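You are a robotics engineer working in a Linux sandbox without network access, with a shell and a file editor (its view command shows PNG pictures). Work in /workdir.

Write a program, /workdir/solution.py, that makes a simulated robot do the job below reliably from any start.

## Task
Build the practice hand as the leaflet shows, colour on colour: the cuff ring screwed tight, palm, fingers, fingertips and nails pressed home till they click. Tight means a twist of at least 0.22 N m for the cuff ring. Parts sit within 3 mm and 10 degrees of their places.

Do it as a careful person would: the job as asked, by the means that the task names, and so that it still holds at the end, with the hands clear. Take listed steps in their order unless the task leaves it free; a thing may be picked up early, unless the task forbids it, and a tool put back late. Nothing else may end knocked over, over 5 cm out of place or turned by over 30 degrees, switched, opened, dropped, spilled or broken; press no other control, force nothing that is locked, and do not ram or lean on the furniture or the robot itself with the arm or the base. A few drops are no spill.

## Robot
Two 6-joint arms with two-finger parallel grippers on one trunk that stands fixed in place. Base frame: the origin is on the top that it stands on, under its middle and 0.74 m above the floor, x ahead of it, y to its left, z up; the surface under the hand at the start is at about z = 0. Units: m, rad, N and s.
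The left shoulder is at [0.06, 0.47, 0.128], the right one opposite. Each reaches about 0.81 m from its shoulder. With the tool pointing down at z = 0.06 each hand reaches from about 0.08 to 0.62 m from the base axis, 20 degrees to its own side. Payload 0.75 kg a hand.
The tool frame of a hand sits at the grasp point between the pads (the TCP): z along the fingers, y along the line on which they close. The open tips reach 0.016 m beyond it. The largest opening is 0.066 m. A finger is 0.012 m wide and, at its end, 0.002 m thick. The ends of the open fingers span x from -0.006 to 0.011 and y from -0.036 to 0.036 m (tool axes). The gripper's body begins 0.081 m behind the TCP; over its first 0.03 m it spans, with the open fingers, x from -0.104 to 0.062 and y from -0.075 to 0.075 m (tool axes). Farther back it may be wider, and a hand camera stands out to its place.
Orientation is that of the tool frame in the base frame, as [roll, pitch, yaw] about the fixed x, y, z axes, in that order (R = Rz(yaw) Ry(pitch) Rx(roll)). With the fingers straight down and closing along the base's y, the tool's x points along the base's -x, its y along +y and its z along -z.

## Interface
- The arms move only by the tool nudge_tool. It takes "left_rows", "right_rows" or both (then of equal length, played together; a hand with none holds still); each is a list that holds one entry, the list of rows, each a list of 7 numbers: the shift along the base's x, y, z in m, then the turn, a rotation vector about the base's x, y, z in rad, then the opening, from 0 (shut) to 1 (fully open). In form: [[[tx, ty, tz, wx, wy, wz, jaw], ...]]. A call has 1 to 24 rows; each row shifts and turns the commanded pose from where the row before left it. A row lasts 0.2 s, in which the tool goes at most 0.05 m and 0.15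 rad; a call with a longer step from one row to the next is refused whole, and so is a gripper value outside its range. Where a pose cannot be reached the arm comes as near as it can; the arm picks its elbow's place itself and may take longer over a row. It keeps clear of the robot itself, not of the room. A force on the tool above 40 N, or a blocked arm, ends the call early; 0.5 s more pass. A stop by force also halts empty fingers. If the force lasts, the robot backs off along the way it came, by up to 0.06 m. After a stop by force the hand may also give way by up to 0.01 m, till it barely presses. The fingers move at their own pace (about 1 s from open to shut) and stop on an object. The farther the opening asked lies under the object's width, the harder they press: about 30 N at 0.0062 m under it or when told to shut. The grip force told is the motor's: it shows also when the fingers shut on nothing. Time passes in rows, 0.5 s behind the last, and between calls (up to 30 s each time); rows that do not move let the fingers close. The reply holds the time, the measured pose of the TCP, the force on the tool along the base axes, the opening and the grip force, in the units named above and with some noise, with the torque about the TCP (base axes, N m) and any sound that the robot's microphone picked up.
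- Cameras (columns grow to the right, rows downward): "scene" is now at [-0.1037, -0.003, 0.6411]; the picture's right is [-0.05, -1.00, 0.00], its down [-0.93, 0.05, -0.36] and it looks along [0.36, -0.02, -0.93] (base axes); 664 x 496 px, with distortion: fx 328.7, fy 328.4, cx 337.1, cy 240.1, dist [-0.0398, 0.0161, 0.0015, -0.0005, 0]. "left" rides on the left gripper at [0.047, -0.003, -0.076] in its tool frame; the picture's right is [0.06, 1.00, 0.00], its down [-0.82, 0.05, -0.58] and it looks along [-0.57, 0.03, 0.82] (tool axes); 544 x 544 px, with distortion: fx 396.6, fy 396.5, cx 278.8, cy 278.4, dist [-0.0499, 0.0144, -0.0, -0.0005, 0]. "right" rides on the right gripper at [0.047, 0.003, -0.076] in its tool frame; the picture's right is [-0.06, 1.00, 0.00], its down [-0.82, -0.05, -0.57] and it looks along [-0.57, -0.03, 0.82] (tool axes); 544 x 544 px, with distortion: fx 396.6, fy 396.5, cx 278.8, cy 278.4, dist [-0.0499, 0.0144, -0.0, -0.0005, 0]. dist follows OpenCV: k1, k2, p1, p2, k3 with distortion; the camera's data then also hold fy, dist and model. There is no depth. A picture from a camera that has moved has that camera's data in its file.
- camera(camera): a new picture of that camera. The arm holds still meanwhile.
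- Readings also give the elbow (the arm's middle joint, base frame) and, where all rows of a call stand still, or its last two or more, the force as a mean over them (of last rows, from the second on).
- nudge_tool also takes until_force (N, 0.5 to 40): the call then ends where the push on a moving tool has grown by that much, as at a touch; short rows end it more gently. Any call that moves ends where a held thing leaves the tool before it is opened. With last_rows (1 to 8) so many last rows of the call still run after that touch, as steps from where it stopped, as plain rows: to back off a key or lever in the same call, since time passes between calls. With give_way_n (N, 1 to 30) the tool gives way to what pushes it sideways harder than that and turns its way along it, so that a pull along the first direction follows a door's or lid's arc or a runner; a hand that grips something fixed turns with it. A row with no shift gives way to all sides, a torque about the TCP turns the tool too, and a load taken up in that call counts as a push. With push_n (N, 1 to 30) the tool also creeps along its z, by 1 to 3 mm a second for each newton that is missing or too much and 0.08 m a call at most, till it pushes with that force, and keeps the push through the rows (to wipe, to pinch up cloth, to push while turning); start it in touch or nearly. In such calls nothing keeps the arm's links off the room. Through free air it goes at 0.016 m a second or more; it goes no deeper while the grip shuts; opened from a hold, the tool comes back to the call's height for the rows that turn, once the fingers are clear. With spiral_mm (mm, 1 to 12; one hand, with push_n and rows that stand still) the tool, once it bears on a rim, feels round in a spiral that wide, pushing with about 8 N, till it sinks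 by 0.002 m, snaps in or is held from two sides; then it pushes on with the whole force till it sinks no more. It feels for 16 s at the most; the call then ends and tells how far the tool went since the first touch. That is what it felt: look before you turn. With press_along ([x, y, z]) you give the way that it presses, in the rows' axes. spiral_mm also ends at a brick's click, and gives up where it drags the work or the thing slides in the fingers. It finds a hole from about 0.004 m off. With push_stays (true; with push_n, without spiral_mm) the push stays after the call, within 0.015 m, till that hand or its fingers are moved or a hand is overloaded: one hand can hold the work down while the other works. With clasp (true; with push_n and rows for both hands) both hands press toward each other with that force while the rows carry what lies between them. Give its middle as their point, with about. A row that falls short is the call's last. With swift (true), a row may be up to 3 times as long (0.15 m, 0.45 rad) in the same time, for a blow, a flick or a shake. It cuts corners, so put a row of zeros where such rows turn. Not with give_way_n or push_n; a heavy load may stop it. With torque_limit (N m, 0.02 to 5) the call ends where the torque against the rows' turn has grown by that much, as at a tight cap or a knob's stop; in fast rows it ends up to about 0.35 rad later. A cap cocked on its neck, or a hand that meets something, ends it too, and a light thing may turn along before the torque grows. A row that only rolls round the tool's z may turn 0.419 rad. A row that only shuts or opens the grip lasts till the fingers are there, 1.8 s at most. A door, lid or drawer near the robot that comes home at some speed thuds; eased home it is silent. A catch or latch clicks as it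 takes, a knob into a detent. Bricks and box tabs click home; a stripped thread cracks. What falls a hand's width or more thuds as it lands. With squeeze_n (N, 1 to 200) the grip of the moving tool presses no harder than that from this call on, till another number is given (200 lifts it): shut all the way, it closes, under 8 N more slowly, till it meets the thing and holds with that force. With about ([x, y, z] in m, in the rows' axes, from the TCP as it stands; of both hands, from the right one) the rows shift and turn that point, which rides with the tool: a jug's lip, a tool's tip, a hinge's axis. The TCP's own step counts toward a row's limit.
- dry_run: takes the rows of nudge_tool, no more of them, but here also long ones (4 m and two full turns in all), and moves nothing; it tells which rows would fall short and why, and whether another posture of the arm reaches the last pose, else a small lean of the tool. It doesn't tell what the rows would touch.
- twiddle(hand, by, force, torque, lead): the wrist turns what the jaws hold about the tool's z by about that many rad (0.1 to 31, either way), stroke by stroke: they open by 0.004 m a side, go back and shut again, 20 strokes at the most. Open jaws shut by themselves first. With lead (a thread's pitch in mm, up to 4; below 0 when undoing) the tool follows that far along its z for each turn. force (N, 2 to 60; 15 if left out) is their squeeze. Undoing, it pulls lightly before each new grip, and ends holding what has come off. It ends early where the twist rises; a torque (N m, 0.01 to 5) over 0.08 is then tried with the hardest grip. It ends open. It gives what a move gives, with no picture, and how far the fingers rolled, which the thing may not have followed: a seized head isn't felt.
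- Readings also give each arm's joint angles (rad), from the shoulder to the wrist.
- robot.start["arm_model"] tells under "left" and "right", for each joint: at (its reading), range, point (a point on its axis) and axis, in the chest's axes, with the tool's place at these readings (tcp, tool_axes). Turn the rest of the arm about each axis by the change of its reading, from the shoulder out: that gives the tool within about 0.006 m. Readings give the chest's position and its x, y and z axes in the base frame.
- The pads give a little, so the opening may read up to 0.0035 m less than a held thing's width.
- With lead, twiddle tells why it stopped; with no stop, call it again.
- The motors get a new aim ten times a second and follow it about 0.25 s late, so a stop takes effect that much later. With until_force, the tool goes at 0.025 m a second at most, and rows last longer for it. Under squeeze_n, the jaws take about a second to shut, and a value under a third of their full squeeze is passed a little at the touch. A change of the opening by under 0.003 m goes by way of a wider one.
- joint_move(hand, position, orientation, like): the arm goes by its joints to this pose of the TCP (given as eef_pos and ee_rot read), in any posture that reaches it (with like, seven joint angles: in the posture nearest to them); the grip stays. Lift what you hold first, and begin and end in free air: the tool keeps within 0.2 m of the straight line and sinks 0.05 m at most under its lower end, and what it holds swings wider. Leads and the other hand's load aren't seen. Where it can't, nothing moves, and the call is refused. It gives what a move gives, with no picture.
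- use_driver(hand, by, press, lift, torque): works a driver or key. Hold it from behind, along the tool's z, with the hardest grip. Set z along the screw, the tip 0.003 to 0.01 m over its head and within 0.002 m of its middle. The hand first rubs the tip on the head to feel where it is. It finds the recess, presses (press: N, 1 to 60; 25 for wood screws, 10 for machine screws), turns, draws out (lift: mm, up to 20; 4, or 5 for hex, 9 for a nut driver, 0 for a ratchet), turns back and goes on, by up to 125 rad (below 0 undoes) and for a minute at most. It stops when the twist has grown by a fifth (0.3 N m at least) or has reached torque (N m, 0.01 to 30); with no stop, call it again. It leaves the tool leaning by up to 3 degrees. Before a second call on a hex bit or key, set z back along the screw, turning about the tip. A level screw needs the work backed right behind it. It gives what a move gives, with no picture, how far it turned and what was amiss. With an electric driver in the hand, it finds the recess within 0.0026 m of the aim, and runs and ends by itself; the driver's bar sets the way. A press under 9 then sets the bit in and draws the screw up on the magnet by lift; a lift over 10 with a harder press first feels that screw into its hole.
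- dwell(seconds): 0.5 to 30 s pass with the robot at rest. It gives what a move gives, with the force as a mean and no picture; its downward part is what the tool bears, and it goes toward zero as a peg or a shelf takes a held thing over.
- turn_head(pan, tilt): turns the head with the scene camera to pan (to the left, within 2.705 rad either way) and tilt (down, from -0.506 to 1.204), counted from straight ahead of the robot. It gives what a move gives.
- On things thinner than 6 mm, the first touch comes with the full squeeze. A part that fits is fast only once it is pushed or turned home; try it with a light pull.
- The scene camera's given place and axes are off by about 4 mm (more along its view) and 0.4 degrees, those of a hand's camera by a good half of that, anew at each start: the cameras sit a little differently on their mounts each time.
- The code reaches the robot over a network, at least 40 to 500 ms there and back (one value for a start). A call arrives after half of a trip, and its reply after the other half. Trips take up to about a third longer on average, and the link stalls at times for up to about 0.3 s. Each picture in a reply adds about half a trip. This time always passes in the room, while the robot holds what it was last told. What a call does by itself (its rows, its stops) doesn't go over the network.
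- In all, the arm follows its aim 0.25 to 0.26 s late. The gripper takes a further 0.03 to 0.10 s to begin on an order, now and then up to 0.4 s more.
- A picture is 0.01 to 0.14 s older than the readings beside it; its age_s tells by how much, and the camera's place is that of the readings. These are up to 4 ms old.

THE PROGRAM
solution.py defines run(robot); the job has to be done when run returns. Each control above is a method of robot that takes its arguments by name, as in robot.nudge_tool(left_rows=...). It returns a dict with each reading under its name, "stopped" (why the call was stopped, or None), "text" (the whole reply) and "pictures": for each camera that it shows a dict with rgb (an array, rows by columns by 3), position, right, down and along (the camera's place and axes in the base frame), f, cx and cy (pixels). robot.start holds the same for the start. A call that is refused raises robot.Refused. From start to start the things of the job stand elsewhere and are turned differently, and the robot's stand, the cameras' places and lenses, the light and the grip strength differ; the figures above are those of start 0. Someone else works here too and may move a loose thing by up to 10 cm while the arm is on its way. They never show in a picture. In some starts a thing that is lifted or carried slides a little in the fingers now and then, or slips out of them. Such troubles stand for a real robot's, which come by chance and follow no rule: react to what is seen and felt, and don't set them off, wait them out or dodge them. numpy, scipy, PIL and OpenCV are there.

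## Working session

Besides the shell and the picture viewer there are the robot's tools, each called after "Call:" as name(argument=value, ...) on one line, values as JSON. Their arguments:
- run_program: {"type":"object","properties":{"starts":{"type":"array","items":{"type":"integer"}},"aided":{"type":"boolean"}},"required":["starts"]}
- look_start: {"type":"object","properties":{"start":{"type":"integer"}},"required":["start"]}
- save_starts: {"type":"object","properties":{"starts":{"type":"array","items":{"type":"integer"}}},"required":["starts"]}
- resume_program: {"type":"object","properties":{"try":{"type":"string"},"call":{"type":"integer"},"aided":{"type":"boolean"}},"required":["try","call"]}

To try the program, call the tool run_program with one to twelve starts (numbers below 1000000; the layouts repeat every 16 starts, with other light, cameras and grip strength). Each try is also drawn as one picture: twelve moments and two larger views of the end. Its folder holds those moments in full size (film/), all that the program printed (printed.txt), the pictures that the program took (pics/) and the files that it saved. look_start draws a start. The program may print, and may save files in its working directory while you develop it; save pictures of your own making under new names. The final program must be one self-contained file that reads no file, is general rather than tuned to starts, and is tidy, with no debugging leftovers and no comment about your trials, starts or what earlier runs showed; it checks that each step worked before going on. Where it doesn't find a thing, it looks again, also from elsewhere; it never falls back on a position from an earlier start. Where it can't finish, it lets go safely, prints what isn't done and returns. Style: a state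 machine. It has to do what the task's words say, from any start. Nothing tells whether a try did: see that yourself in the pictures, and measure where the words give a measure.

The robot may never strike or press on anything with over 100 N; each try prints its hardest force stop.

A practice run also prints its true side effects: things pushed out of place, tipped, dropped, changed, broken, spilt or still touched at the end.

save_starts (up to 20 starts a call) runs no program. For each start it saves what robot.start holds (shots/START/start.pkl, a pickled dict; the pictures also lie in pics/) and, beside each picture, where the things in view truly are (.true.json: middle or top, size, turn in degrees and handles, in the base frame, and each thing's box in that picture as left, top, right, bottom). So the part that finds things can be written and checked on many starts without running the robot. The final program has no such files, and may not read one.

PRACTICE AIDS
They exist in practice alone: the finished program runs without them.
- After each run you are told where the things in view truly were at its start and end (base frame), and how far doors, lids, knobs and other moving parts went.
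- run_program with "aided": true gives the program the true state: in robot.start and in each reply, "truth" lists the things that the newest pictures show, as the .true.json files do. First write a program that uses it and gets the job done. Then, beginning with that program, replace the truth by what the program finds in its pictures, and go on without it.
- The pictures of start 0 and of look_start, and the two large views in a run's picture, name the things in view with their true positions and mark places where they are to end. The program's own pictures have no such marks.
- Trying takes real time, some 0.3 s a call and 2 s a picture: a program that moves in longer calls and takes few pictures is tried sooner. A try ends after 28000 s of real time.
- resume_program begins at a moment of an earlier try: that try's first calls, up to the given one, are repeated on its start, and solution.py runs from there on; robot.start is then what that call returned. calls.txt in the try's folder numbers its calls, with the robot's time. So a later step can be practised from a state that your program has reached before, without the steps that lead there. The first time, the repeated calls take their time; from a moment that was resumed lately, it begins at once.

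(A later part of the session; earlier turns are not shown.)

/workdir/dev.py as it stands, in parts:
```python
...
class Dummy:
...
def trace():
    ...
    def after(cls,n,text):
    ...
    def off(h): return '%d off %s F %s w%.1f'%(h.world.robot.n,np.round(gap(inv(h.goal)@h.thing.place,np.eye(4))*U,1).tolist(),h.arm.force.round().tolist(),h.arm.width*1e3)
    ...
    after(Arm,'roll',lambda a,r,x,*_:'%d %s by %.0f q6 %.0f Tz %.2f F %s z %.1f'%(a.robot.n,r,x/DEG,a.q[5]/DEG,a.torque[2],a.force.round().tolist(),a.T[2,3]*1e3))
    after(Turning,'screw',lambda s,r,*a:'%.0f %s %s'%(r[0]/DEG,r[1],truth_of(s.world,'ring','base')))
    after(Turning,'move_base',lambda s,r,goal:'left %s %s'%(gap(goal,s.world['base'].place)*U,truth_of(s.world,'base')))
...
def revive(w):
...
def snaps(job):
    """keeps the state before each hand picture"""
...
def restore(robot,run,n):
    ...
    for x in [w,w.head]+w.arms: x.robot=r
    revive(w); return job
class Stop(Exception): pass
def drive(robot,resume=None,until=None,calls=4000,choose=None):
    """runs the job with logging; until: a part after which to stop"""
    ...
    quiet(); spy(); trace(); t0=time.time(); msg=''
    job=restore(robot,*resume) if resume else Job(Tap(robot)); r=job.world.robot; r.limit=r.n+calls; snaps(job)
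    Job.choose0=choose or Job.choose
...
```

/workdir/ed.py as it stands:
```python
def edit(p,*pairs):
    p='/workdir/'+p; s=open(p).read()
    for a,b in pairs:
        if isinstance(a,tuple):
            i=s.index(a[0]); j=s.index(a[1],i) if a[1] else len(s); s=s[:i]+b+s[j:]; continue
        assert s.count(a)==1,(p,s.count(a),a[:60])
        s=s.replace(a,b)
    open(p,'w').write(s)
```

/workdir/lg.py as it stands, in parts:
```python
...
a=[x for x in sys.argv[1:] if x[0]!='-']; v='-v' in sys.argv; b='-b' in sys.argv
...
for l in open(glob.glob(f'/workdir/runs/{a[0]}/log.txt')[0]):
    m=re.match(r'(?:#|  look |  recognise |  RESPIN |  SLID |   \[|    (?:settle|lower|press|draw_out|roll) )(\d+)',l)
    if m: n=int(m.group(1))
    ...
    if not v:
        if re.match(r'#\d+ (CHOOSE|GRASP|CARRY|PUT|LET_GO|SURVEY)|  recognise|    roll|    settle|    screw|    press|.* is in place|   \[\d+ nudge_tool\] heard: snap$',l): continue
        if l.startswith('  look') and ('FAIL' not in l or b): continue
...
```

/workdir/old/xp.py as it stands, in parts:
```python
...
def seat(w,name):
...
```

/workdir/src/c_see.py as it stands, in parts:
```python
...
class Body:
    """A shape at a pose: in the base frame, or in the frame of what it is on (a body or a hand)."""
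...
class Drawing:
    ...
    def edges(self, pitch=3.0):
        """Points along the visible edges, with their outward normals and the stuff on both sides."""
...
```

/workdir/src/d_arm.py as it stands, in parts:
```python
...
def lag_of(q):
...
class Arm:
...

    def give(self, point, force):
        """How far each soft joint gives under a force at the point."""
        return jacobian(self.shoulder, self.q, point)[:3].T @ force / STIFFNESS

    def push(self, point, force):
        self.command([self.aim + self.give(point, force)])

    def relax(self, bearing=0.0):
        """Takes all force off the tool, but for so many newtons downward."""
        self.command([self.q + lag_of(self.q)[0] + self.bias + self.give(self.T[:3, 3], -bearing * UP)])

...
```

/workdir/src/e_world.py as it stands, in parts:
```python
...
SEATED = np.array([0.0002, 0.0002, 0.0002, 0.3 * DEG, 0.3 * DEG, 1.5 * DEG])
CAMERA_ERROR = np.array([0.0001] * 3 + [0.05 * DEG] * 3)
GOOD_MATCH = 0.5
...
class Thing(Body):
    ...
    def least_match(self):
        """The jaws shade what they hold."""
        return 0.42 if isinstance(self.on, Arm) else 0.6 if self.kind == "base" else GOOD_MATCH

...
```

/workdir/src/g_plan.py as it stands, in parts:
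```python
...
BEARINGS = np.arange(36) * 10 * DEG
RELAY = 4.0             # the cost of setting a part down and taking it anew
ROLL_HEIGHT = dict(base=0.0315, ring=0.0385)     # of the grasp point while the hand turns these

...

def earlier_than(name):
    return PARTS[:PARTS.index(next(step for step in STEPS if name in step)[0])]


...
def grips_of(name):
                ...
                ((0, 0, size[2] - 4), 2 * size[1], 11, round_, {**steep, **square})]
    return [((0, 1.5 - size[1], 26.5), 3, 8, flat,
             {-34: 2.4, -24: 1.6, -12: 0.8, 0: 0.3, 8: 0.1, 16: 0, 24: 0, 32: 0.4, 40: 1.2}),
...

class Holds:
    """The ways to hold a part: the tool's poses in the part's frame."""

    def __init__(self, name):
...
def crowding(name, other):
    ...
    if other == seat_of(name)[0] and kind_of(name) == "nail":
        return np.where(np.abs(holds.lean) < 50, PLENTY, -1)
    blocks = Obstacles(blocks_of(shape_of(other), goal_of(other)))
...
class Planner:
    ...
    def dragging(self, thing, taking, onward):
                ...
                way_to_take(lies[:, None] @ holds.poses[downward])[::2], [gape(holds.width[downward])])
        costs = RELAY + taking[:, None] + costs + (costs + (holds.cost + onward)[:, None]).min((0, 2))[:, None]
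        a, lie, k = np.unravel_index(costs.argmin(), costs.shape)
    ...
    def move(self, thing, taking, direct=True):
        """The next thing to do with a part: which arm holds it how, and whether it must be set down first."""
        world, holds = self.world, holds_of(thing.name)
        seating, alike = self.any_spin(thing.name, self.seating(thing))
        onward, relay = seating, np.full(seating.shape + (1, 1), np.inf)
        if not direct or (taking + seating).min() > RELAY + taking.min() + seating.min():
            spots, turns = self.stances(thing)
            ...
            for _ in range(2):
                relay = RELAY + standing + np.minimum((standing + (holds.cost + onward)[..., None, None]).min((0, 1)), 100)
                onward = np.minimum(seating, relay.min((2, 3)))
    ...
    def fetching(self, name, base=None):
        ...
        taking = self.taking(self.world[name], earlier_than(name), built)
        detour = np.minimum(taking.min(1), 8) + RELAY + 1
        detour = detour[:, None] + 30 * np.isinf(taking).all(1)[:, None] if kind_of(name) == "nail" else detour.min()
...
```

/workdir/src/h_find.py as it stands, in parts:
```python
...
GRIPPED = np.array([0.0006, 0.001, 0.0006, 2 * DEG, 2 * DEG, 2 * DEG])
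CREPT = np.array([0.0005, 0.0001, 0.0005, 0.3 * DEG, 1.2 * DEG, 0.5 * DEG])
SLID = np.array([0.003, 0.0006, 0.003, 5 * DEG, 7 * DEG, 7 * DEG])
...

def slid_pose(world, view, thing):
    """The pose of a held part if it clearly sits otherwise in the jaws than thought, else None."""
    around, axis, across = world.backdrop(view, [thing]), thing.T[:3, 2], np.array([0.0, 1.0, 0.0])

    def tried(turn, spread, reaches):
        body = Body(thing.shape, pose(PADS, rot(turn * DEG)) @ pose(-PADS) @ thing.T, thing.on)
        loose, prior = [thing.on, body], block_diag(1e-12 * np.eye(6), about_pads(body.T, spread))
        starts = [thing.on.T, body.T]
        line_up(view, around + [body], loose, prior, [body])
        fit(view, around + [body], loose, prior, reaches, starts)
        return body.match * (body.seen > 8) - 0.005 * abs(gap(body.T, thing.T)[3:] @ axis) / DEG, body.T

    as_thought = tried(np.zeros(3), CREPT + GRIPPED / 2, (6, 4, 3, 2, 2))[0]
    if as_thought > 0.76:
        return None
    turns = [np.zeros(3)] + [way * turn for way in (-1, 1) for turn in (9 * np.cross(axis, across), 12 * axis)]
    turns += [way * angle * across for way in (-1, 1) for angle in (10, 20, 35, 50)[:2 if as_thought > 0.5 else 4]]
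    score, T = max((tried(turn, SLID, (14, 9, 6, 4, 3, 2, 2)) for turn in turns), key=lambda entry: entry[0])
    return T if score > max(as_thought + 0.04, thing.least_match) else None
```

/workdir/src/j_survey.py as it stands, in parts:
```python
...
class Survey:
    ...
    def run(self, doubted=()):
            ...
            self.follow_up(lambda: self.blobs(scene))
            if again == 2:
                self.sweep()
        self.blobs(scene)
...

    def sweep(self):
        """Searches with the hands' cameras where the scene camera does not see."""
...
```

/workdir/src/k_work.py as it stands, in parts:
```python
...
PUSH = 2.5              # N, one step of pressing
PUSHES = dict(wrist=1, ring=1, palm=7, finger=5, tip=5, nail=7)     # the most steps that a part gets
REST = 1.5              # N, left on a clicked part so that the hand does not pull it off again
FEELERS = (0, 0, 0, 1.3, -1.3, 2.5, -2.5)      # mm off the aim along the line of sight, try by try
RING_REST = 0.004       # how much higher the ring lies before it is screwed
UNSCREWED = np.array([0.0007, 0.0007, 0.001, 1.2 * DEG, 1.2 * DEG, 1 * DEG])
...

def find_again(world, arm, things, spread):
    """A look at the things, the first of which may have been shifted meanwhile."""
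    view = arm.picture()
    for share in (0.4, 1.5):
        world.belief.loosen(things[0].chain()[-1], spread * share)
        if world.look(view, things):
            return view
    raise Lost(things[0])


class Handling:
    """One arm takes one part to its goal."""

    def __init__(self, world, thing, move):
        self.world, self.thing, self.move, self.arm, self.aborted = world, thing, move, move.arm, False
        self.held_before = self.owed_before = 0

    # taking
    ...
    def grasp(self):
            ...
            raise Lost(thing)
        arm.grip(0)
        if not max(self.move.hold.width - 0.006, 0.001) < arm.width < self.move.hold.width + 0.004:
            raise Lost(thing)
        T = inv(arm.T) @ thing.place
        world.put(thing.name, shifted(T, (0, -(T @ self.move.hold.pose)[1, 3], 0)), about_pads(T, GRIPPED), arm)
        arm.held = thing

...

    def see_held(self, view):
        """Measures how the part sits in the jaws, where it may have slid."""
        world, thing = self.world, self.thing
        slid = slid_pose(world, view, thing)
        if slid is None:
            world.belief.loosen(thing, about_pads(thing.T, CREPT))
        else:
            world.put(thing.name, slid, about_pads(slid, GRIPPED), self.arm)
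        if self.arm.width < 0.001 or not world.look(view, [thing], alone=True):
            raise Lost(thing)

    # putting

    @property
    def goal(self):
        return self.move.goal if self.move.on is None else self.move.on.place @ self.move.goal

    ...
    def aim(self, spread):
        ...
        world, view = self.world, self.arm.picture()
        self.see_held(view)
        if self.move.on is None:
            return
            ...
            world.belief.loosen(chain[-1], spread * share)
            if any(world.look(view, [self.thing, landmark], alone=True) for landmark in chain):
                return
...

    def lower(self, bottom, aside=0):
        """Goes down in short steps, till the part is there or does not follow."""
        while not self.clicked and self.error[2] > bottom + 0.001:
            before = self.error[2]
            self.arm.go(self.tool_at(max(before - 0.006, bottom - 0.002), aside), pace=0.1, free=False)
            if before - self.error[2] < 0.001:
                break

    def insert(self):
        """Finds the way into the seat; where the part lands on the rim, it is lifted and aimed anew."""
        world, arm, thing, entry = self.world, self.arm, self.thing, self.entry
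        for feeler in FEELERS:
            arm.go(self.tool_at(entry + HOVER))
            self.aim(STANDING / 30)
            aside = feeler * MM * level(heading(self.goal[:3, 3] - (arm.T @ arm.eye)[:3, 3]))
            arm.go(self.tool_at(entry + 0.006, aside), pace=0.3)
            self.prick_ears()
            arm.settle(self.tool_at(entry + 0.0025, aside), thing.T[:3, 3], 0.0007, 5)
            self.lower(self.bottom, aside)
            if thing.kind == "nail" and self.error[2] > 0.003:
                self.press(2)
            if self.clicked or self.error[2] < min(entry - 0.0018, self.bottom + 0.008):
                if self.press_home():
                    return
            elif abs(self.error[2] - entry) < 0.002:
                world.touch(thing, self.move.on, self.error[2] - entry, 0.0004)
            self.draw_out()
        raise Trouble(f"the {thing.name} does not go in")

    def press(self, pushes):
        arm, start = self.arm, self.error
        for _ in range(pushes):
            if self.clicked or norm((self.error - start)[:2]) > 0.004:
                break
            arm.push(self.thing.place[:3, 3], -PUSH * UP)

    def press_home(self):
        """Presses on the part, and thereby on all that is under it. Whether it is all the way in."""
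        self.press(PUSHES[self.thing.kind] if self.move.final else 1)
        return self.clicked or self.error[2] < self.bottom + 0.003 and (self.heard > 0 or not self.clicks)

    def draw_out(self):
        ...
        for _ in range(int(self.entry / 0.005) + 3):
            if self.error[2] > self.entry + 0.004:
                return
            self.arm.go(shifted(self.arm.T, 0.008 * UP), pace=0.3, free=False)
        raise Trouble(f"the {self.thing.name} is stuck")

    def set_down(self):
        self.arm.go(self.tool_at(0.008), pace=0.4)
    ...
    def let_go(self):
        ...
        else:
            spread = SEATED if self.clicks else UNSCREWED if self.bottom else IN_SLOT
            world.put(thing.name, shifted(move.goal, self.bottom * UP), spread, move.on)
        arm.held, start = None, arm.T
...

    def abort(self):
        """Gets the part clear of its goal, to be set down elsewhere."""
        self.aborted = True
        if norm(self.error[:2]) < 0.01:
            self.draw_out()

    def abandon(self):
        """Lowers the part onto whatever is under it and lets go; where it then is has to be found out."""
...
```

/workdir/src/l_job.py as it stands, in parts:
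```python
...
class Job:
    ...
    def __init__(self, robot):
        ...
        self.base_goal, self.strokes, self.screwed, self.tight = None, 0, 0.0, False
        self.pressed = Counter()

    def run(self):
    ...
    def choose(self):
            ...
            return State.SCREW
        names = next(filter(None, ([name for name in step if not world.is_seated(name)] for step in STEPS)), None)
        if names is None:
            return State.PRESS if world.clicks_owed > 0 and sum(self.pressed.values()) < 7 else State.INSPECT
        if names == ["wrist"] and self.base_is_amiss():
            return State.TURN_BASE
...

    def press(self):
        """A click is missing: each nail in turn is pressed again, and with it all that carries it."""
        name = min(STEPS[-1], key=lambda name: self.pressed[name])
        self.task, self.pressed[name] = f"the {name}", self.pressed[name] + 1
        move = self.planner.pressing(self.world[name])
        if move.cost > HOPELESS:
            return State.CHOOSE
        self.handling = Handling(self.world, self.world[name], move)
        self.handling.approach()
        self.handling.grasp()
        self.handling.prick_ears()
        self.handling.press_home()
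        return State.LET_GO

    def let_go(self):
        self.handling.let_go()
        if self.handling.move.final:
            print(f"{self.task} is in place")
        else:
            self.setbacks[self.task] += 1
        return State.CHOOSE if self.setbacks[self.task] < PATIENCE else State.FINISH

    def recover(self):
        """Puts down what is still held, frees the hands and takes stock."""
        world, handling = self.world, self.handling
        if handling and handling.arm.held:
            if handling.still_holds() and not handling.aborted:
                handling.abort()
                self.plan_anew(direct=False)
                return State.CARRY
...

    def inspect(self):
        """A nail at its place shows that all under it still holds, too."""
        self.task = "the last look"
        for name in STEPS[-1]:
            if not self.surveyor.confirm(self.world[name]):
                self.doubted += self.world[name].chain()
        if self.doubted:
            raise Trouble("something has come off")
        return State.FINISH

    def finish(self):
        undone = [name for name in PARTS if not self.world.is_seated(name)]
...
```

```bash
cd /workdir; cat > e1.py <<'EOF'
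from ed import edit
edit('src/d_arm.py',
(("    def give(self, point, force):","    def relax("),'''    def give(self, point, force):
        """How far each soft joint gives under a force at the point."""
        return jacobian(self.shoulder, self.q, point)[:3].T @ force / STIFFNESS

    def push(self, point, force, back=(0, 0)):
        """Adds this force at the point, and the one that brings the point back sideways by so much."""
        J = jacobian(self.shoulder, self.q, point)[:2]
        self.command([self.aim + self.give(point, force + np.r_[np.linalg.solve(J / STIFFNESS @ J.T, back), 0])])

'''))
edit('src/e_world.py',
('''        """The jaws shade what they hold."""
        return 0.42 if isinstance(self.on, Arm) else 0.6''','''        """The jaws shade what they hold, and a board has few clear edges."""
        return 0.42 if isinstance(self.on, Arm) or self.kind == "board" else 0.6'''),
('''CAMERA_ERROR =''','''UNCLICKED = np.array([0.0004, 0.0004, 0.0015, 2 * DEG, 2 * DEG, 2 * DEG])
CAMERA_ERROR ='''))
edit('src/g_plan.py',
('''RELAY = 4.0             # the cost of setting a part down and taking it anew
''',''),
('''def earlier_than(name):''','''def relay_cost(name):
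    """What it costs to set a part down and take it anew; a nail has to find a narrow slot for that."""
    return 7.0 if kind_of(name) == "nail" else 4.0


def earlier_than(name):'''),
(('''    return [((0, 1.5 - size[1], 26.5)''','''

class Holds'''),'''    return [((0, 1.5 - size[1], 26.5), 3, 8, flat, {-24: 7, -12: 6, 0: 3, 8: 0.5, 16: 0, 24: 0, 32: 0.3, 40: 1.2}),
            ((0, -1.6, 19.5), 0.92 * size[0], 15, edge, {-62: 9, -55: 9, 50: 5.5, 56: 5, 62: 5, 68: 5.5, -90: 6, 90: 6})]
'''),
("        return np.where(np.abs(holds.lean) < 50, PLENTY, -1)","        return np.full(len(holds.poses), PLENTY)"),
("costs = RELAY + taking[:, None]","costs = relay_cost(thing.name) + taking[:, None]"),
("world, holds = self.world, holds_of(thing.name)\n        seating, alike","world, holds, price = self.world, holds_of(thing.name), relay_cost(thing.name)\n        seating, alike"),
("> RELAY + taking.min()","> price + taking.min()"),
("relay = RELAY + standing","relay = price + standing"),
("8) + RELAY + 1","8) + relay_cost(name) + 1"))
edit('src/h_find.py',
('''CREPT = np''','''PINCHED = np.array([0.0006, 0.0015, 0.0008, 3 * DEG, 2 * DEG, 4 * DEG])      # a nail, which the jaws may turn a little
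CREPT = np'''),
(('''def slid_pose(''',None),'''def slid_pose(world, view, thing):
    """The pose of a held part if it clearly sits otherwise in the jaws than thought, else None.
    A nail has too few clear edges to tell that, so there its colours must bear it out."""
    around, axis, across = world.backdrop(view, [thing]), thing.T[:3, 2], np.array([0.0, 1.0, 0.0])
    nail = thing.kind == "nail"

    def tried(drop, turn, spread, reaches):
        body = Body(thing.shape, pose(PADS - drop * axis, rot(turn * DEG)) @ pose(-PADS) @ thing.T, thing.on)
        loose, prior = [thing.on, body], block_diag(1e-12 * np.eye(6), about_pads(body.T, spread))
        starts = [thing.on.T, body.T]
        line_up(view, around + [body], loose, prior, [body])
        fit(view, around + [body], loose, prior, reaches, starts)
        spin = abs(gap(body.T, thing.T)[3:] @ axis) / DEG
        return body.match * (body.seen > 8) + (overlap(view, around + [body], body) if nail else -0.005 * spin), body.T

    as_thought = tried(0, np.zeros(3), CREPT + (PINCHED if nail else GRIPPED / 2), (8, 6, 4, 3, 2, 2))[0]
    if as_thought > (1.15 if nail else 0.76):
        return None
    if nail:
        starts = [(drop * MM, angle * across) for drop in (0, 4, 8) for angle in (0, -12, 12, -28, 28)]
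    else:
        starts = [(0, way * turn) for way in (-1, 1) for turn in (9 * np.cross(axis, across), 12 * axis)]
        starts += [(0, way * angle * across) for way in (-1, 1) for angle in (10, 20, 35, 50)[:2 if as_thought > 0.5 else 4]]
        starts += [(drop * np.ptp(thing.shape.points[:, 2]), np.zeros(3)) for drop in (0, 0.16)]
    score, T = max((tried(*start, SLID * (0.55 if nail else 1), (14, 9, 6, 4, 3, 2, 2)[nail:]) for start in starts),
                   key=lambda entry: entry[0])
    return T if score > (max(as_thought + 0.35, 1.0) if nail else max(as_thought + 0.04, thing.least_match)) else None
'''))
edit('src/k_work.py',
('''PUSHES = dict(wrist=1, ring=1, palm=7, finger=5, tip=5, nail=7) ''','''PUSHES = dict(wrist=1, ring=1, palm=8, finger=6, tip=6, nail=9) '''),
('''RING_REST =''','''NAIL_FEELERS = ((0, 0.4), (0, 1.2), (0, -0.4), (1.3, 0.4), (-1.3, 0.4), (0, 2.1), (0, -1.2), (0, 0.4))  # in the slot's frame
RING_REST ='''),
(('''def find_again(''','''class Handling'''),'''def find_again(world, arm, things, spread):
    """A look at the things, the first of which may have been shifted meanwhile.
    A nail seen edge-on hardly shows; then what it stands in has to do."""
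    view, first = arm.picture(), things[0]
    for share in (0.4, 1.5):
        world.belief.loosen(first.chain()[-1], spread * share)
        if world.look(view, things) or first.kind == "nail" and first.on and world.look(view, [first.on]):
            return view
    raise Lost(first)


'''),
('''        self.held_before = self.owed_before = 0
''','''        self.nail = thing.kind == "nail"
        self.prick_ears()
'''),
('''        arm.grip(0)
        if not max(self.move''','''        if self.nail and thing.on is None:      # it lies so flat that the jaws must touch the ground
            arm.go(shifted(self.grasp_pose(), -0.003 * UP), pace=0.2, free=False)
        arm.grip(0)
        if not max(self.move'''),
('''        world.put(thing.name, shifted(T, (0, -(T @ self.move.hold.pose)[1, 3], 0)), about_pads(T, GRIPPED), arm)
''','''        T = shifted(T, (0, -(T @ self.move.hold.pose)[1, 3], 0))
        world.put(thing.name, T, about_pads(T, PINCHED if self.nail else GRIPPED), arm)
'''),
(('''    def see_held(''','''    # putting'''),'''    def see_held(self, view):
        """Measures how the part sits in the jaws, where it may have slid. False if the jaws hide it."""
        world, thing = self.world, self.thing
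        if self.arm.width < 0.001:
            raise Lost(thing)
        slid = slid_pose(world, view, thing)
        if slid is None:
            world.belief.loosen(thing, about_pads(thing.T, CREPT))
        else:
            world.put(thing.name, slid, about_pads(slid, 1.5 * GRIPPED), self.arm)
        shows = world.look(view, [thing], alone=True)
        if not shows and not self.nail:
            raise Lost(thing)
        return shows

'''),
('''        self.see_held(view)
        if self.move.on is None:''','''        held = [self.thing] * self.see_held(view)
        if self.move.on is None:'''),
("world.look(view, [self.thing, landmark], alone=True)","world.look(view, held + [landmark], alone=True)"),
(('''    def lower(self''','''    def set_down'''),'''    def lower(self, bottom, aside=0):
        """Goes down in short steps, till the part is there or does not follow."""
        stride = 0.004 if self.nail and not self.move.final else 0.006
        while not self.clicked and self.error[2] > bottom + 0.001:
            before = self.error[2]
            self.arm.go(self.tool_at(max(before - stride, bottom - 0.002), aside), pace=0.1, free=False)
            if before - self.error[2] < 0.001:
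                break

    def feelers(self):
        """How far off its aim the part is brought down, try by try."""
        if self.nail:
            return MM * np.array(NAIL_FEELERS) @ self.goal[:3, :2].T
        return MM * np.outer(FEELERS, level(heading(self.goal[:3, 3] - (self.arm.T @ self.arm.eye)[:3, 3])))

    def insert(self):
        """Finds the way into the seat; where the part lands on the rim, it is lifted and aimed anew."""
        world, arm, thing, entry = self.world, self.arm, self.thing, self.entry
        deep = min(entry - 0.0018, self.bottom + 0.008) if self.move.final else 0.0028
        for aside in self.feelers():
            arm.go(self.tool_at(entry + HOVER, -0.0015 * self.nail * self.goal[:3, 1]))
            self.aim(STANDING / 30)
            arm.go(self.tool_at(entry + 0.006, aside), pace=0.3)
            self.prick_ears()
            arm.settle(self.tool_at(entry + 0.0025, aside), thing.T[:3, 3], 0.0007, 5)
            self.lower(self.bottom, aside)
            if self.nail and self.clicks and self.error[2] > 0.003:
                self.press(2)
            if self.clicked or self.error[2] < deep:
                if not self.move.final or self.press_home():
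                    return
            elif abs(self.error[2] - entry) < 0.002:
                world.touch(thing, self.move.on, self.error[2] - entry, 0.0004)
            if not self.draw_out():
                return
        raise Trouble(f"the {thing.name} does not go in")

    def press(self, pushes):
        """Presses down harder and harder. The soft wrist would shove the part aside; that is taken back as it shows."""
        start = self.error
        for _ in range(pushes):
            drift = (self.error - start)[:2]
            if self.clicked or norm(drift) > 0.006:
                break
            self.arm.push(self.thing.place[:3, 3], -PUSH * UP, -drift)

    def press_home(self):
        """Presses on the part, and thereby on all that is under it. Whether it is all the way in."""
        self.press(PUSHES[self.thing.kind])
        return self.clicked or self.error[2] < self.bottom + 0.003 and (self.heard > 0 or not self.clicks)

    def draw_out(self):
        """Lifts the part straight up, till it is clear of its seat. False if it has clicked home meanwhile."""
        self.arm.relax()
        for _ in range(int(self.entry / 0.005) + 4):
            if self.clicked or self.error[2] > self.entry + 0.004:
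                return not self.clicked
            self.arm.go(shifted(self.arm.T, 0.007 * UP), pace=0.3, free=False)
        raise Trouble(f"the {self.thing.name} is stuck")

'''),
('''            spread = SEATED if self.clicks else UNSCREWED if self.bottom else IN_SLOT
''','''            spread = SEATED if self.heard > 0 else UNCLICKED if self.clicks else UNSCREWED if self.bottom else IN_SLOT
'''),
(('''    def abort(''','''    def abandon'''),'''    def abort(self):
        """Gets the part clear of its goal, to be set down elsewhere. False if it is home after all."""
        self.aborted = True
        return norm(self.error[:2]) > 0.01 or self.draw_out()

'''))
edit('src/l_job.py',
("        self.pressed = Counter()\n","        self.pressed, self.last, self.owed = Counter(), None, 0\n"),
('''        names = next(filter(None, ([name for name in step if not world.is_seated(name)] for step in STEPS)), None)
        if names is None:
            return State.PRESS if world.clicks_owed > 0 and sum(self.pressed.values()) < 7 else State.INSPECT
''','''        if world.clicks_owed > self.owed and world.is_seated(self.last) and self.pressed[self.last] < 2:
            return State.PRESS
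        self.owed = max(world.clicks_owed, 0)
        names = next(filter(None, ([name for name in step if not world.is_seated(name)] for step in STEPS)), None)
        if names is None:
            return State.INSPECT if self.owed else State.FINISH
'''),
(('''    def press(self):''','''    def recover('''),'''    def press(self):
        """A click is missing: the last part is pressed again, and with it all that carries it."""
        self.task = f"the {self.last}"
        self.pressed[self.last] += 1
        move = self.planner.pressing(self.world[self.last])
        if move.cost > HOPELESS:
            return State.CHOOSE
        handling = self.handling = Handling(self.world, self.world[self.last], move)
        handling.approach()
        handling.grasp()
        handling.prick_ears()
        handling.lower(0)
        handling.press_home()
        return State.LET_GO

    def let_go(self):
        handling = self.handling
        if handling.move.final:
            self.last = handling.thing.name
        else:
            self.setbacks[self.task] += 1
        handling.let_go()
        return State.CHOOSE if self.setbacks[self.task] < PATIENCE else State.FINISH

'''),
('''                handling.abort()
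''','''                if not handling.abort():
                    return State.LET_GO
'''),
(('''    def inspect(self):''','''    def finish('''),'''    def inspect(self):
        """All is put on, but a click is missing: either something has come off, or it needs pressing."""
        self.task, self.last = "the last look", min(STEPS[-1], key=lambda name: self.pressed[name])
        if self.pressed[self.last] >= 2:
            return State.FINISH
        if not self.surveyor.confirm(self.world[self.last]):
            self.doubted += self.world[self.last].chain()
            raise Trouble("something has come off")
        return State.PRESS

'''))
edit('src/j_survey.py',
('''            if again == 2:
''','''            if again == 1:
                self.search_hand()
            if again == 2:
'''),
('''    def sweep(self):''','''    def search_hand(self):
        """Looks whether a missing part sits at its place on the hand after all."""
        world = self.world
        for name in self.missing():
            parent, T = seat_of(name)
            if world.is_seated(parent):
                ghosts, thing = dict(world.ghosts), world.put(name, T, UNCLICKED, world[parent])
                if not self.confirm(thing):
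                    world.forget(thing)
                    world.ghosts = ghosts

    def sweep(self):'''))
EOF
python3 e1.py && python3 build.py
```

```text
undefined set()
unused {'finish', None, 'survey', 'turn_base', 'choose', 'inspect', '__getitem__', 'ready', 'recover'}
set only {'force'}
attrs? set()
3064 lines; long: 5
```

```bash
cd /workdir; cat > e1.py <<'EOF'
from ed import edit
edit('src/j_survey.py',('''            if world.is_seated(parent):
                ghosts''','''            if all(map(world.is_seated, earlier_than(name))):
                ghosts'''))
edit('src/k_work.py',('''            if self.clicked or self.error[2] > self.entry + 0.004:
                return not self.clicked
''','''            if self.error[2] > self.entry + 0.004:
                return True
            if self.clicked:
                return False
'''))
edit('dev.py',("    after(Turning,'screw'","""    def pushed(a,r,*_):
        h=JOB[0].handling
        return h and a.held and '%s lag %s'%(off(h),np.round((a.aim-a.q-lag_of(a.q)[0]-a.bias)/DEG,1).tolist())
    after(Arm,'push',pushed)
    after(Turning,'screw'"""),
("class Stop(Exception): pass","class Stop(Exception): pass\nJOB=[None]"),
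("r.limit=r.n+calls; snaps(job)","r.limit=r.n+calls; snaps(job); JOB[0]=job"),
("    revive(w); return job","    revive(w); job.__dict__.setdefault('last',None); job.__dict__.setdefault('owed',0); return job"))
edit('lg.py',("(?:settle|lower|press|draw_out|roll)","(?:settle|lower|press|draw_out|roll|push)"),("|    press|","|    press|    push|"))
EOF
python3 e1.py; sed -n 640,660p runs/032_start4/calls.txt | cut -c1-150; python3 lg.py 032_start4 625 660; python3 tp.py 0 1 2 3 4 5 6 7 > v/tp_a.txt & python3 tp.py 8 9 10 11 12 13 14 15 > v/tp_b.txt; wait; cat v/tp_a.txt v/tp_b.txt
```

```text
640 1000.7 s nudge_tool
641 1004.8 s nudge_tool
642 1005.0 s camera
643 1011.4 s nudge_tool
644 1013.5 s nudge_tool
645 1013.7 s camera
646 1014.9 s joint_move
647 1018.6 s nudge_tool
648 1018.8 s camera
649 1019.9 s nudge_tool
650 1021.2 s nudge_tool
651 1022.6 s nudge_tool
652 1026.5 s nudge_tool
653 1026.7 s camera
654 1031.3 s nudge_tool
655 1031.5 s camera
656 1032.7 s joint_move
657 1038.3 s nudge_tool
658 1040.0 s nudge_tool
659 1040.2 s camera
660 1041.4 s nudge_tool
    let_go TRUE red tip [-1,1,1,-1] tilt 0
#630 APPROACH the purple nail r 1.8 L-12 b0
  look 637 r FAIL |purple nail m0.40 n106
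  look 637 r FAIL |purple nail m0.29 n128
the purple nail: the purple nail is not where it was
#637 RECOVER the purple nail
    run missing [] bad [('base',[-5.6,-1.4,-6.5],0,0),('red finger',[-5.2,-1.9,-4.7],1,0),('wrist',[-5.5,-1.2,-6.3],1,0),('blue finger',[-5.1,-1.5,-4.8],1,0),('palm',[-5.
#645 APPROACH the purple nail r 0.8 L0 b180
  look 648 r FAIL |purple nail m0.37 n120
  look 648 r FAIL |purple nail m0.32 n116
the purple nail: the purple nail is not where it was
#648 RECOVER the purple nail
    run missing [] bad [('base',[-5.6,-1.3,-6.5],0,0),('red finger',[-5.2,-1.9,-4.7],1,0),('wrist',[-5.5,-1.1,-6.3],1,0),('blue finger',[-5.1,-1.6,-4.8],1,0),('palm',[-5.
#655 APPROACH the purple nail r 1.6 L8 b0
== 0 base [ 0.16 -0.01] 77 -> [ 0.16 -0.01] 17 37s sum 19.2
     ring:r 5.7 L0 b10
== 1 base [0.25 0.  ] -44 -> [0.25 0.  ] 46 21s sum 36.6
     ring:r 8.6 L30 b220 | purple nail:r 3.5 L24 b0 | blue nail:r 5.8 L16 b0 | yellow nail:r 5.8 L40 b0
== 2 base [0.13 0.05] 1 -> [0.13 0.05] 1 26s sum 22.3
     ring:l 5.6 L0 b60 | green tip:r 5.5 L24 b180 ->(0.32,0.06) | green tip:l 1.0 L12 b180
== 3 base [0.27 0.01] -141 -> [0.27 0.01] 84 19s sum 51.9
     ring:r 5.7 L0 b220 | green finger:l 15.9 L66 b280 ->(0.12,0.00) | green finger:l 0.7 L12 b180 | purple tip:l 8.0 L0 b0 | purple nail:r 3.6 L24 b0 | blue nail:r 7.5 L24 b180 ->(0.05,-0.03) | blue nail:r 0.3 L24 b0
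== 4 base [ 0.22 -0.03] 3 -> [ 0.22 -0.03] -12 20s sum 25.5
     ring:r 5.7 L0 b340 | blue tip:l 8.6 L-60 b190
== 5 base [0.14 0.02] 179 -> [0.14 0.02] 29 23s sum 29.7
     ring:r 5.7 L0 b170 | green finger:l 11.2 L-15 b100
== 6 base [0.19 0.04] -89 -> [0.19 0.04] 46 22s sum 21.7
     ring:l 5.7 L0 b10 | purple nail:r 3.6 L24 b0
== 7 base [0.17 0.02] -102 -> [0.17 0.02] 18 25s sum 25.0
     ring:r 8.5 L30 b300 | yellow tip:r 3.0 L35 b80
== 8 base [0.21 0.02] 6 -> [0.21 0.02] 36 33s sum 25.5
     ring:r 5.7 L0 b340 | red tip:l 4.8 L-15 b0 | purple nail:r 3.5 L24 b0
== 9 base [ 0.19 -0.  ] 180 -> [ 0.19 -0.  ] 15 23s sum 25.7
     ring:r 5.7 L0 b80 | blue tip:l 7.1 L45 b300
== 10 base [0.3 0. ] 50 -> [0.3 0. ] 20 19s sum 34.7
     ring:r 5.7 L0 b0 | palm:r 7.7 L50 b90 ->(0.10,0.18) | palm:l 0.1 L0 b180 | purple nail:r 5.7 L24 b0
== 11 base [ 0.21 -0.09] -90 -> [ 0.21 -0.09] -30 21s sum 33.7
     ring:r 5.3 L0 b70 | palm:r 5.4 L-68 b270 | purple tip:r 2.6 L24 b330 | blue tip:l 7.5 L45 b230 ->(0.10,-0.24) | blue tip:r 1.2 L12 b180
== 12 base [ 0.09 -0.23] 94 -> [ 0.09 -0.23] -86 16s sum 36.8
     ring:r 5.7 L0 b240 | palm:r 5.4 L-68 b90 | yellow finger:l 2.7 L45 b350 | blue tip:l 6.1 L35 b340 ->(0.32,-0.10) | blue tip:r 1.1 L12 b180 | yellow nail:r 3.4 L0 b180
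== 13 base [0.23 0.02] 168 -> [0.23 0.02] 18 20s sum 30.5
     ring:r 5.6 L0 b120 | blue tip:l 7.3 L35 b150 ->(0.30,0.21) | blue tip:l 1.1 L12 b0 | purple nail:r 3.5 L24 b0
== 14 base [ 0.23 -0.01] -86 -> [ 0.23 -0.01] 49 21s sum 43.5
     ring:r 5.7 L0 b80 | yellow finger:l 3.1 L-15 b0 | yellow tip:l 8.9 L60 b80 ->(0.05,0.17) | yellow tip:r 0.9 L24 b0 | yellow nail:r 13.4 L40 b0
== 15 base [ 0.2  -0.02] 92 -> [ 0.2  -0.02] -28 24s sum 30.5
     ring:r 5.4 L0 b80 | red finger:l 6.5 L35 b200 ->(0.12,-0.19) | red finger:r 0.6 L12 b0 | purple tip:r 7.9 L55 b330 ->(0.12,-0.19) | purple tip:r 1.4 L12 b180
```

```bash
cd /workdir; cat > ex_drop.py <<'EOF'
import dev
from dev import *
def go(robot,resume,drops,calls=600,seed=0,**k):
    """lets the named parts fall once on their way"""
    rng=np.random.default_rng(seed); carry0=Job.carry; left=list(drops)
    def carry_(job):
        h=job.handling; a=h.arm
        if h.thing.name in left:
            left.remove(h.thing.name)
            goal=a.joints_at(h.tool_at(0.05)); path=Space(job.world,a,load=a.held,at_once=True).route(a.q,goal,a.width)
            Q=np.concatenate([np.linspace(x,y,12) for x,y in zip([a.q]+path,path)]); d=np.cumsum(np.r_[0,sweep(Q[1:],Q[:-1])])
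            q=Q[np.searchsorted(d,d[-1]*rng.uniform(.25,.8))]
            travel(job.world,a,q); print('DROP at',a.T[:3,3]); a.grip(0.02); a.grip(0)
        return carry0(job)
    Job.carry=carry_
    dev.drive(robot,resume=resume,calls=calls,**k)
EOF
cat > solution.py <<'EOF'
import sys; sys.path.insert(0,'/workdir')
import ex_drop
def run(robot): ex_drop.go(robot,('032_start4',630),['green nail','yellow nail','red nail'])
EOF
```

```text
(no output)
```

Call:
resume_program(try="032_start4", call=630, aided=true)

```text
start 4: the program ran to its end; ended at 1663 s after 415 calls; force stops 0; side effects: none; picture: runs/034_start4/film.png
truly, at the start (base frame, m): practice hand base middle [0.225, -0.026, 0.019], turned 4.0 degrees; wrist piece middle [0.056, 0.197, 0.025], turned 24.0 degrees; cuff ring middle [0.03, -0.125, 0.008], turned -166.0 degrees; palm piece middle [0.36, -0.161, 0.055], turned 85.0 degrees; red-banded finger middle [0.37, 0.229, 0.019], turned -7.0 degrees; red-banded fingertip middle [0.291, 0.223, 0.028], turned -101.0 degrees; red nail tip middle [0.216, -0.295, 0.03], turned -89.0 degrees; yellow-banded finger middle [0.162, 0.073, 0.025], turned -55.0 degrees; yellow-banded fingertip middle [0.083, 0.291, 0.02], turned -168.0 degrees; yellow nail tip middle [0.218, -0.391, 0.03], turned -89.0 degrees; green-banded finger middle [0.279, 0.09, 0.027], turned 35.0 degrees; green-banded fingertip middle [0.373, 0.073, 0.022], turned -144.0 degrees; green nail tip middle [0.216, -0.247, 0.03], turned -89.0 degrees; blue-banded finger middle [0.352, -0.071, 0.026], turned 156.0 degrees; blue-banded fingertip middle [0.323, 0.316, 0.008], turned -80.0 degrees; blue nail tip middle [0.215, -0.199, 0.03], turned -89.0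 degrees
truly, at the end (base frame, m): practice hand base middle [0.225, -0.024, 0.019], turned -13.0 degrees; wrist piece middle [0.225, -0.024, 0.05], turned -14.0 degrees; cuff ring middle [0.225, -0.024, 0.026], turned 92.0 degrees; palm piece middle [0.21, -0.019, 0.117], turned -14.0 degrees; red-banded finger middle [0.159, -0.008, 0.131], turned -14.0 degrees; red-banded fingertip middle [0.156, -0.007, 0.159], turned -14.0 degrees; red nail tip middle [0.344, -0.213, 0.003], turned 108.0 degrees; yellow-banded finger middle [0.19, -0.015, 0.183], turned -14.0 degrees; yellow-banded fingertip middle [0.187, -0.015, 0.218], turned -13.0 degrees; yellow nail tip middle [0.112, -0.163, 0.003], turned -115.0 degrees; green-banded finger middle [0.214, -0.022, 0.189], turned -14.0 degrees; green-banded fingertip middle [0.214, -0.021, 0.229], turned -12.0 degrees; green nail tip middle [0.285, -0.113, 0.003], turned 86.0 degrees; blue-banded finger middle [0.239, -0.027, 0.184], turned -14.0 degrees; blue-banded fingertip middle [0.24, -0.028, 0.221], turned -16.0 degrees; blue nail tip middle [0.238, -0.033, 0.237], turned -16.0 degrees
 seated 15 owed 1 tight True {'the palm': 1, 'the red finger': 1, 'the yellow tip': 1, 'the purple nail': 1, 'the green nail': 1, 'the yellow nail': 8.0, 'the red nail': 2, 'clearing the hands': 16} 1045 calls 840 s
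```

```bash
cd /workdir; python3 lg.py 034_start4 630 790 -v | grep -v "settle\|recognise" | cut -c1-190
```

```text
#630 CHOOSE the red tip
#630 APPROACH the purple nail r 0.9 L8 b0
  look 635 r ok |purple nail m0.52 n100 d[-0.2,0.4,-0.1,0,-0.1,0.2]
  look 635 r ok |purple nail m0.53 n99 d[0,0,0,0,0,0.1]
#635 GRASP the purple nail
  look 637 r ok |purple nail m0.52 n134 d[0.6,0.1,0.3,0,-0.1,0.3]
the purple nail: the purple nail is not where it was
#644 RECOVER the purple nail
#649 SURVEY the purple nail
  look 654 r ok |purple nail m0.72 n75 d[-0.8,-0.2,1.3,0.5,0.3,0]
    run missing [] bad [('base',[-5.5,-1.3,-6.5],0,0),('red finger',[-5.2,-1.9,-4.8],1,0),('wrist',[-5.5,-1.1,-6.3],1,0),('blue finger',[-5,-1.5,-4.8],1,0),('palm',[-5.2,
#657 CHOOSE the purple nail
#657 APPROACH the blue nail r 0.3 L24 b0
  look 660 r ok |blue nail m0.65 n130 d[-0.6,-0.3,-0.2,0,0,0]
  look 660 r ok |blue nail m0.64 n135 d[0,0,0,0,0,0]
#660 GRASP the blue nail
  look 662 r ok |blue nail m0.66 n147 d[0.3,0.2,0.3,0.1,0,-0.1]
  look 670 r ok |blue nail m0.68 n112 d[-1.3,-0.4,-0.1,-0.6,2.9,2.3]
    lift True in hand [-0.5,-1.5,-0.5,1.9,-0.5,-3.4] w2.3
#670 CARRY the blue nail r 0.3 L24 b0
  look 672 r ok |blue nail m0.75 n114 d[0.2,0,-0.2,0,0.2,0]
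  look 672 r ok |blue nail m0.75 n113 d[0.1,0,-0.2,0,0.2,0] |blue tip m0.71 n170 d[-1.3,0.3,-0.2,0.2,-0.1,-0.6]
#672 PUT the blue nail
  look 674 r ok |blue nail m0.73 n102 d[0.1,-0.1,-0.2,0,0.1,-0.1]
  look 674 r ok |blue nail m0.72 n109 d[0.1,0,-0.1,0.1,0.2,0] |blue tip m0.66 n166 d[0.4,1.3,-0.5,0.2,0,0.2]
   [684 nudge_tool] heard: snap
    lower 684 off [0.8,0.5,-0.1,0.1,-0.2,0] F [-2,-7,1] w2.3
    push 685 off [0.2,0.7,-1.1,0.1,0.3,-0.1] F [0,0,6] w2.3 lag [-0.1,0.9,1,1,-0.1,0.3]
    push 686 off [0.2,0.5,-1.6,0.1,0.7,-0.3] F [1,0,12] w2.3 lag [0,1.1,1.2,1.6,-0.1,0.2]
    push 687 off [0.1,0.2,-1.8,0.2,1.3,-0.6] F [1,-2,14] w2.3 lag [0.3,1.4,1.5,1.9,-0.1,0.1]
    push 688 off [-0.1,0.1,-1.9,0.3,1.7,-0.7] F [2,0,18] w2.3 lag [0.4,1.7,1.6,2.4,-0.1,0]
    push 689 off [-0.4,0.1,-2,0.5,2.4,-0.8] F [4,2,22] w2.3 lag [0.7,2.2,1.6,2.5,0.1,0.1]
    push 690 off [-0.8,0.1,-2.1,0.6,2.8,-0.9] F [4,3,25] w2.3 lag [0.7,2.5,1.8,2.9,0.1,0]
    push 691 off [-1.3,-0.1,-2.3,0.6,3.2,-0.9] F [2,-3,24] w2.3 lag [0.8,2.8,2.1,3.2,0,0]
    push 692 off [-2.2,0.9,-2.6,1,3.8,-0.9] F [3,1,32] w2.3 lag [0.9,3.2,2.1,3.1,0.3,0]
    push 693 off [-2.9,0.3,-2.7,0.9,4.1,-1] F [3,-2,31] w2.3 lag [0.7,3.4,2.4,3.3,0.2,0]
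    press 693 off [-2.9,0.3,-2.7,0.9,4.1,-1] F [3,-2,31] w2.3
#693 LET_GO the blue nail
  look 698 r ok |blue nail m0.65 n143 d[0.4,0.5,-2.5,-0.5,0.1,-1.6]
    let_go TRUE blue nail [-1,1,-1,-3] tilt 1
#698 CHOOSE the blue nail
#698 APPROACH the purple nail r 1.2 L16 b180
  look 702 r ok |purple nail m0.55 n128 d[1,0,1.2,0.2,-0.3,-0.7]
  look 702 r ok |purple nail m0.55 n130 d[0.1,0,0.1,0,-0.1,-0.5]
#702 GRASP the purple nail
  look 704 r ok |purple nail m0.59 n142 d[0,0.2,0.9,0.1,-0.3,-0.4]
  look 711 r ok |purple nail m0.85 n95 d[-1,0.6,0,1.3,2.4,-2]
    lift True in hand [0,1.2,0.4,-2.1,-1,2.3] w2
#711 CARRY the purple nail r 1.2 L16 b180
  look 713 r ok |purple nail m0.68 n84 d[0.1,-0.1,0.1,-0.3,0,-0.1]
  look 713 r ok |purple nail m0.71 n82 d[0,0,0.1,-0.1,-0.1,0] |purple tip m0.77 n164 d[-0.6,-0.2,0.8,0.2,-0.2,-0.5]
#713 PUT the purple nail
  look 715 r ok |purple nail m0.66 n84 d[0,0,0.2,0,0.1,0]
  look 715 r ok |purple nail m0.67 n85 d[0.1,0,0.1,0,-0.1,0] |purple tip m0.74 n173 d[0.5,-0.6,-0.1,-0.2,-0.1,0.3]
    lower 723 off [0.1,1,5.5,0.9,-0.1,0] F [6,7,7] w1.7
    push 724 off [0.5,0.8,4.2,0.8,-0.4,0] F [4,8,9] w1.7 lag [0.3,0.1,0.6,-0.8,0.3,0.2]
    push 725 off [0.6,-0.2,3.8,0.4,-0.9,0.1] F [-2,1,4] w1.7 lag [0.1,0.4,0.7,-1.1,0.1,0.1]
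    press 725 off [0.6,-0.2,3.8,0.4,-0.9,0.1] F [-2,1,4] w1.7
    push 726 off [1.1,-0.4,3.1,0.2,-2,0.4] F [0,2,6] w1.7 lag [-0.4,0.6,1,-0.8,0.1,0.2]
   [727 nudge_tool] heard: snap
    push 727 off [1.6,-0.7,1.4,-0.1,-2.4,0.4] F [-3,0,5] w2 lag [-0.5,0.9,0.9,-1,0.2,0.1]
    push 728 off [2,-0.9,0.2,-0.3,-2.7,0.5] F [-2,3,8] w2 lag [-0.6,1.1,1,-1.3,0.3,0.1]
    push 729 off [2,-0.9,-0.3,-0.3,-2.9,0.5] F [-1,5,15] w2 lag [-0.6,1.4,1,-1.6,0.3,0.1]
    push 730 off [2.2,-1.3,-0.4,-0.5,-3.2,0.6] F [-4,0,13] w2 lag [-0.7,1.6,1.3,-1.7,0.1,0.2]
    push 731 off [2.6,-0.9,-0.5,-0.5,-3.5,0.6] F [-3,2,17] w2 lag [-0.7,1.8,1.5,-1.8,0.1,0.1]
    push 732 off [3.1,-0.9,-0.6,-0.5,-3.9,0.7] F [-1,3,20] w2 lag [-0.7,2.1,1.7,-1.8,0,0.1]
    push 733 off [3.5,-1,-0.7,-0.5,-4.1,0.7] F [-3,1,19] w2 lag [-0.5,2.4,1.8,-2,0.1,0.1]
    push 734 off [3.7,-1.1,-0.8,-0.6,-4.2,0.7] F [0,3,27] w2 lag [-0.4,2.6,2.1,-2.1,0,0.1]
    press 734 off [3.7,-1.1,-0.8,-0.6,-4.2,0.7] F [0,3,27] w2
#734 LET_GO the purple nail
  look 739 r ok |purple nail m0.30 n136 d[0.2,-0.1,0.1,-0.1,0,1]
    let_go no truth
#739 CHOOSE the purple nail
#739 APPROACH the green nail r 0.5 L24 b0
  look 744 r ok |green nail m0.63 n133 d[-0.3,1,1.3,0.1,-0.3,-0.7]
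  look 744 r ok |green nail m0.63 n131 d[0,0.1,0.1,0,-0.1,0]
#744 GRASP the green nail
  look 746 r ok |green nail m0.72 n123 d[0,-0.5,-0.1,0,0,0]
  look 754 r ok |green nail m0.60 n126 d[-1.6,-0.2,-0.2,-0.1,2.3,-0.5]
    lift True in hand [0.3,-1.8,0.2,2.5,0.1,-0.7] w2.3
#754 CARRY the green nail r 0.5 L24 b0
DROP at [ 0.17 -0.09  0.26]
   [756 nudge_tool] heard: thud
the green nail: the green nail is not where it was
#759 RECOVER the green nail
#763 SURVEY the green nail
  look 780 r ok |green nail m0.82 n81 d[0,0,0,0.2,-0.1,-0.3]
    run missing [] bad [('base',[-4.8,-1.3,-6.5],0,0),('yellow finger',[-4.6,-2,-4.9],1,0),('wrist',[-4.8,-1.1,-6.4],1,0),('palm',[-4.7,-2.6,-5.1],1,0)]
#782 CHOOSE the green nail
#782 APPROACH the yellow nail r 0.4 L24 b0
  look 785 r ok |yellow nail m0.74 n106 d[0.4,-0.5,0,-0.1,0,0.3]
  look 785 r ok |yellow nail m0.73 n106 d[0,0,0,0,0,0]
#785 GRASP the yellow nail
  look 787 r ok |yellow nail m0.58 n143 d[-0.1,-0.3,0,0,0,0.1]
```

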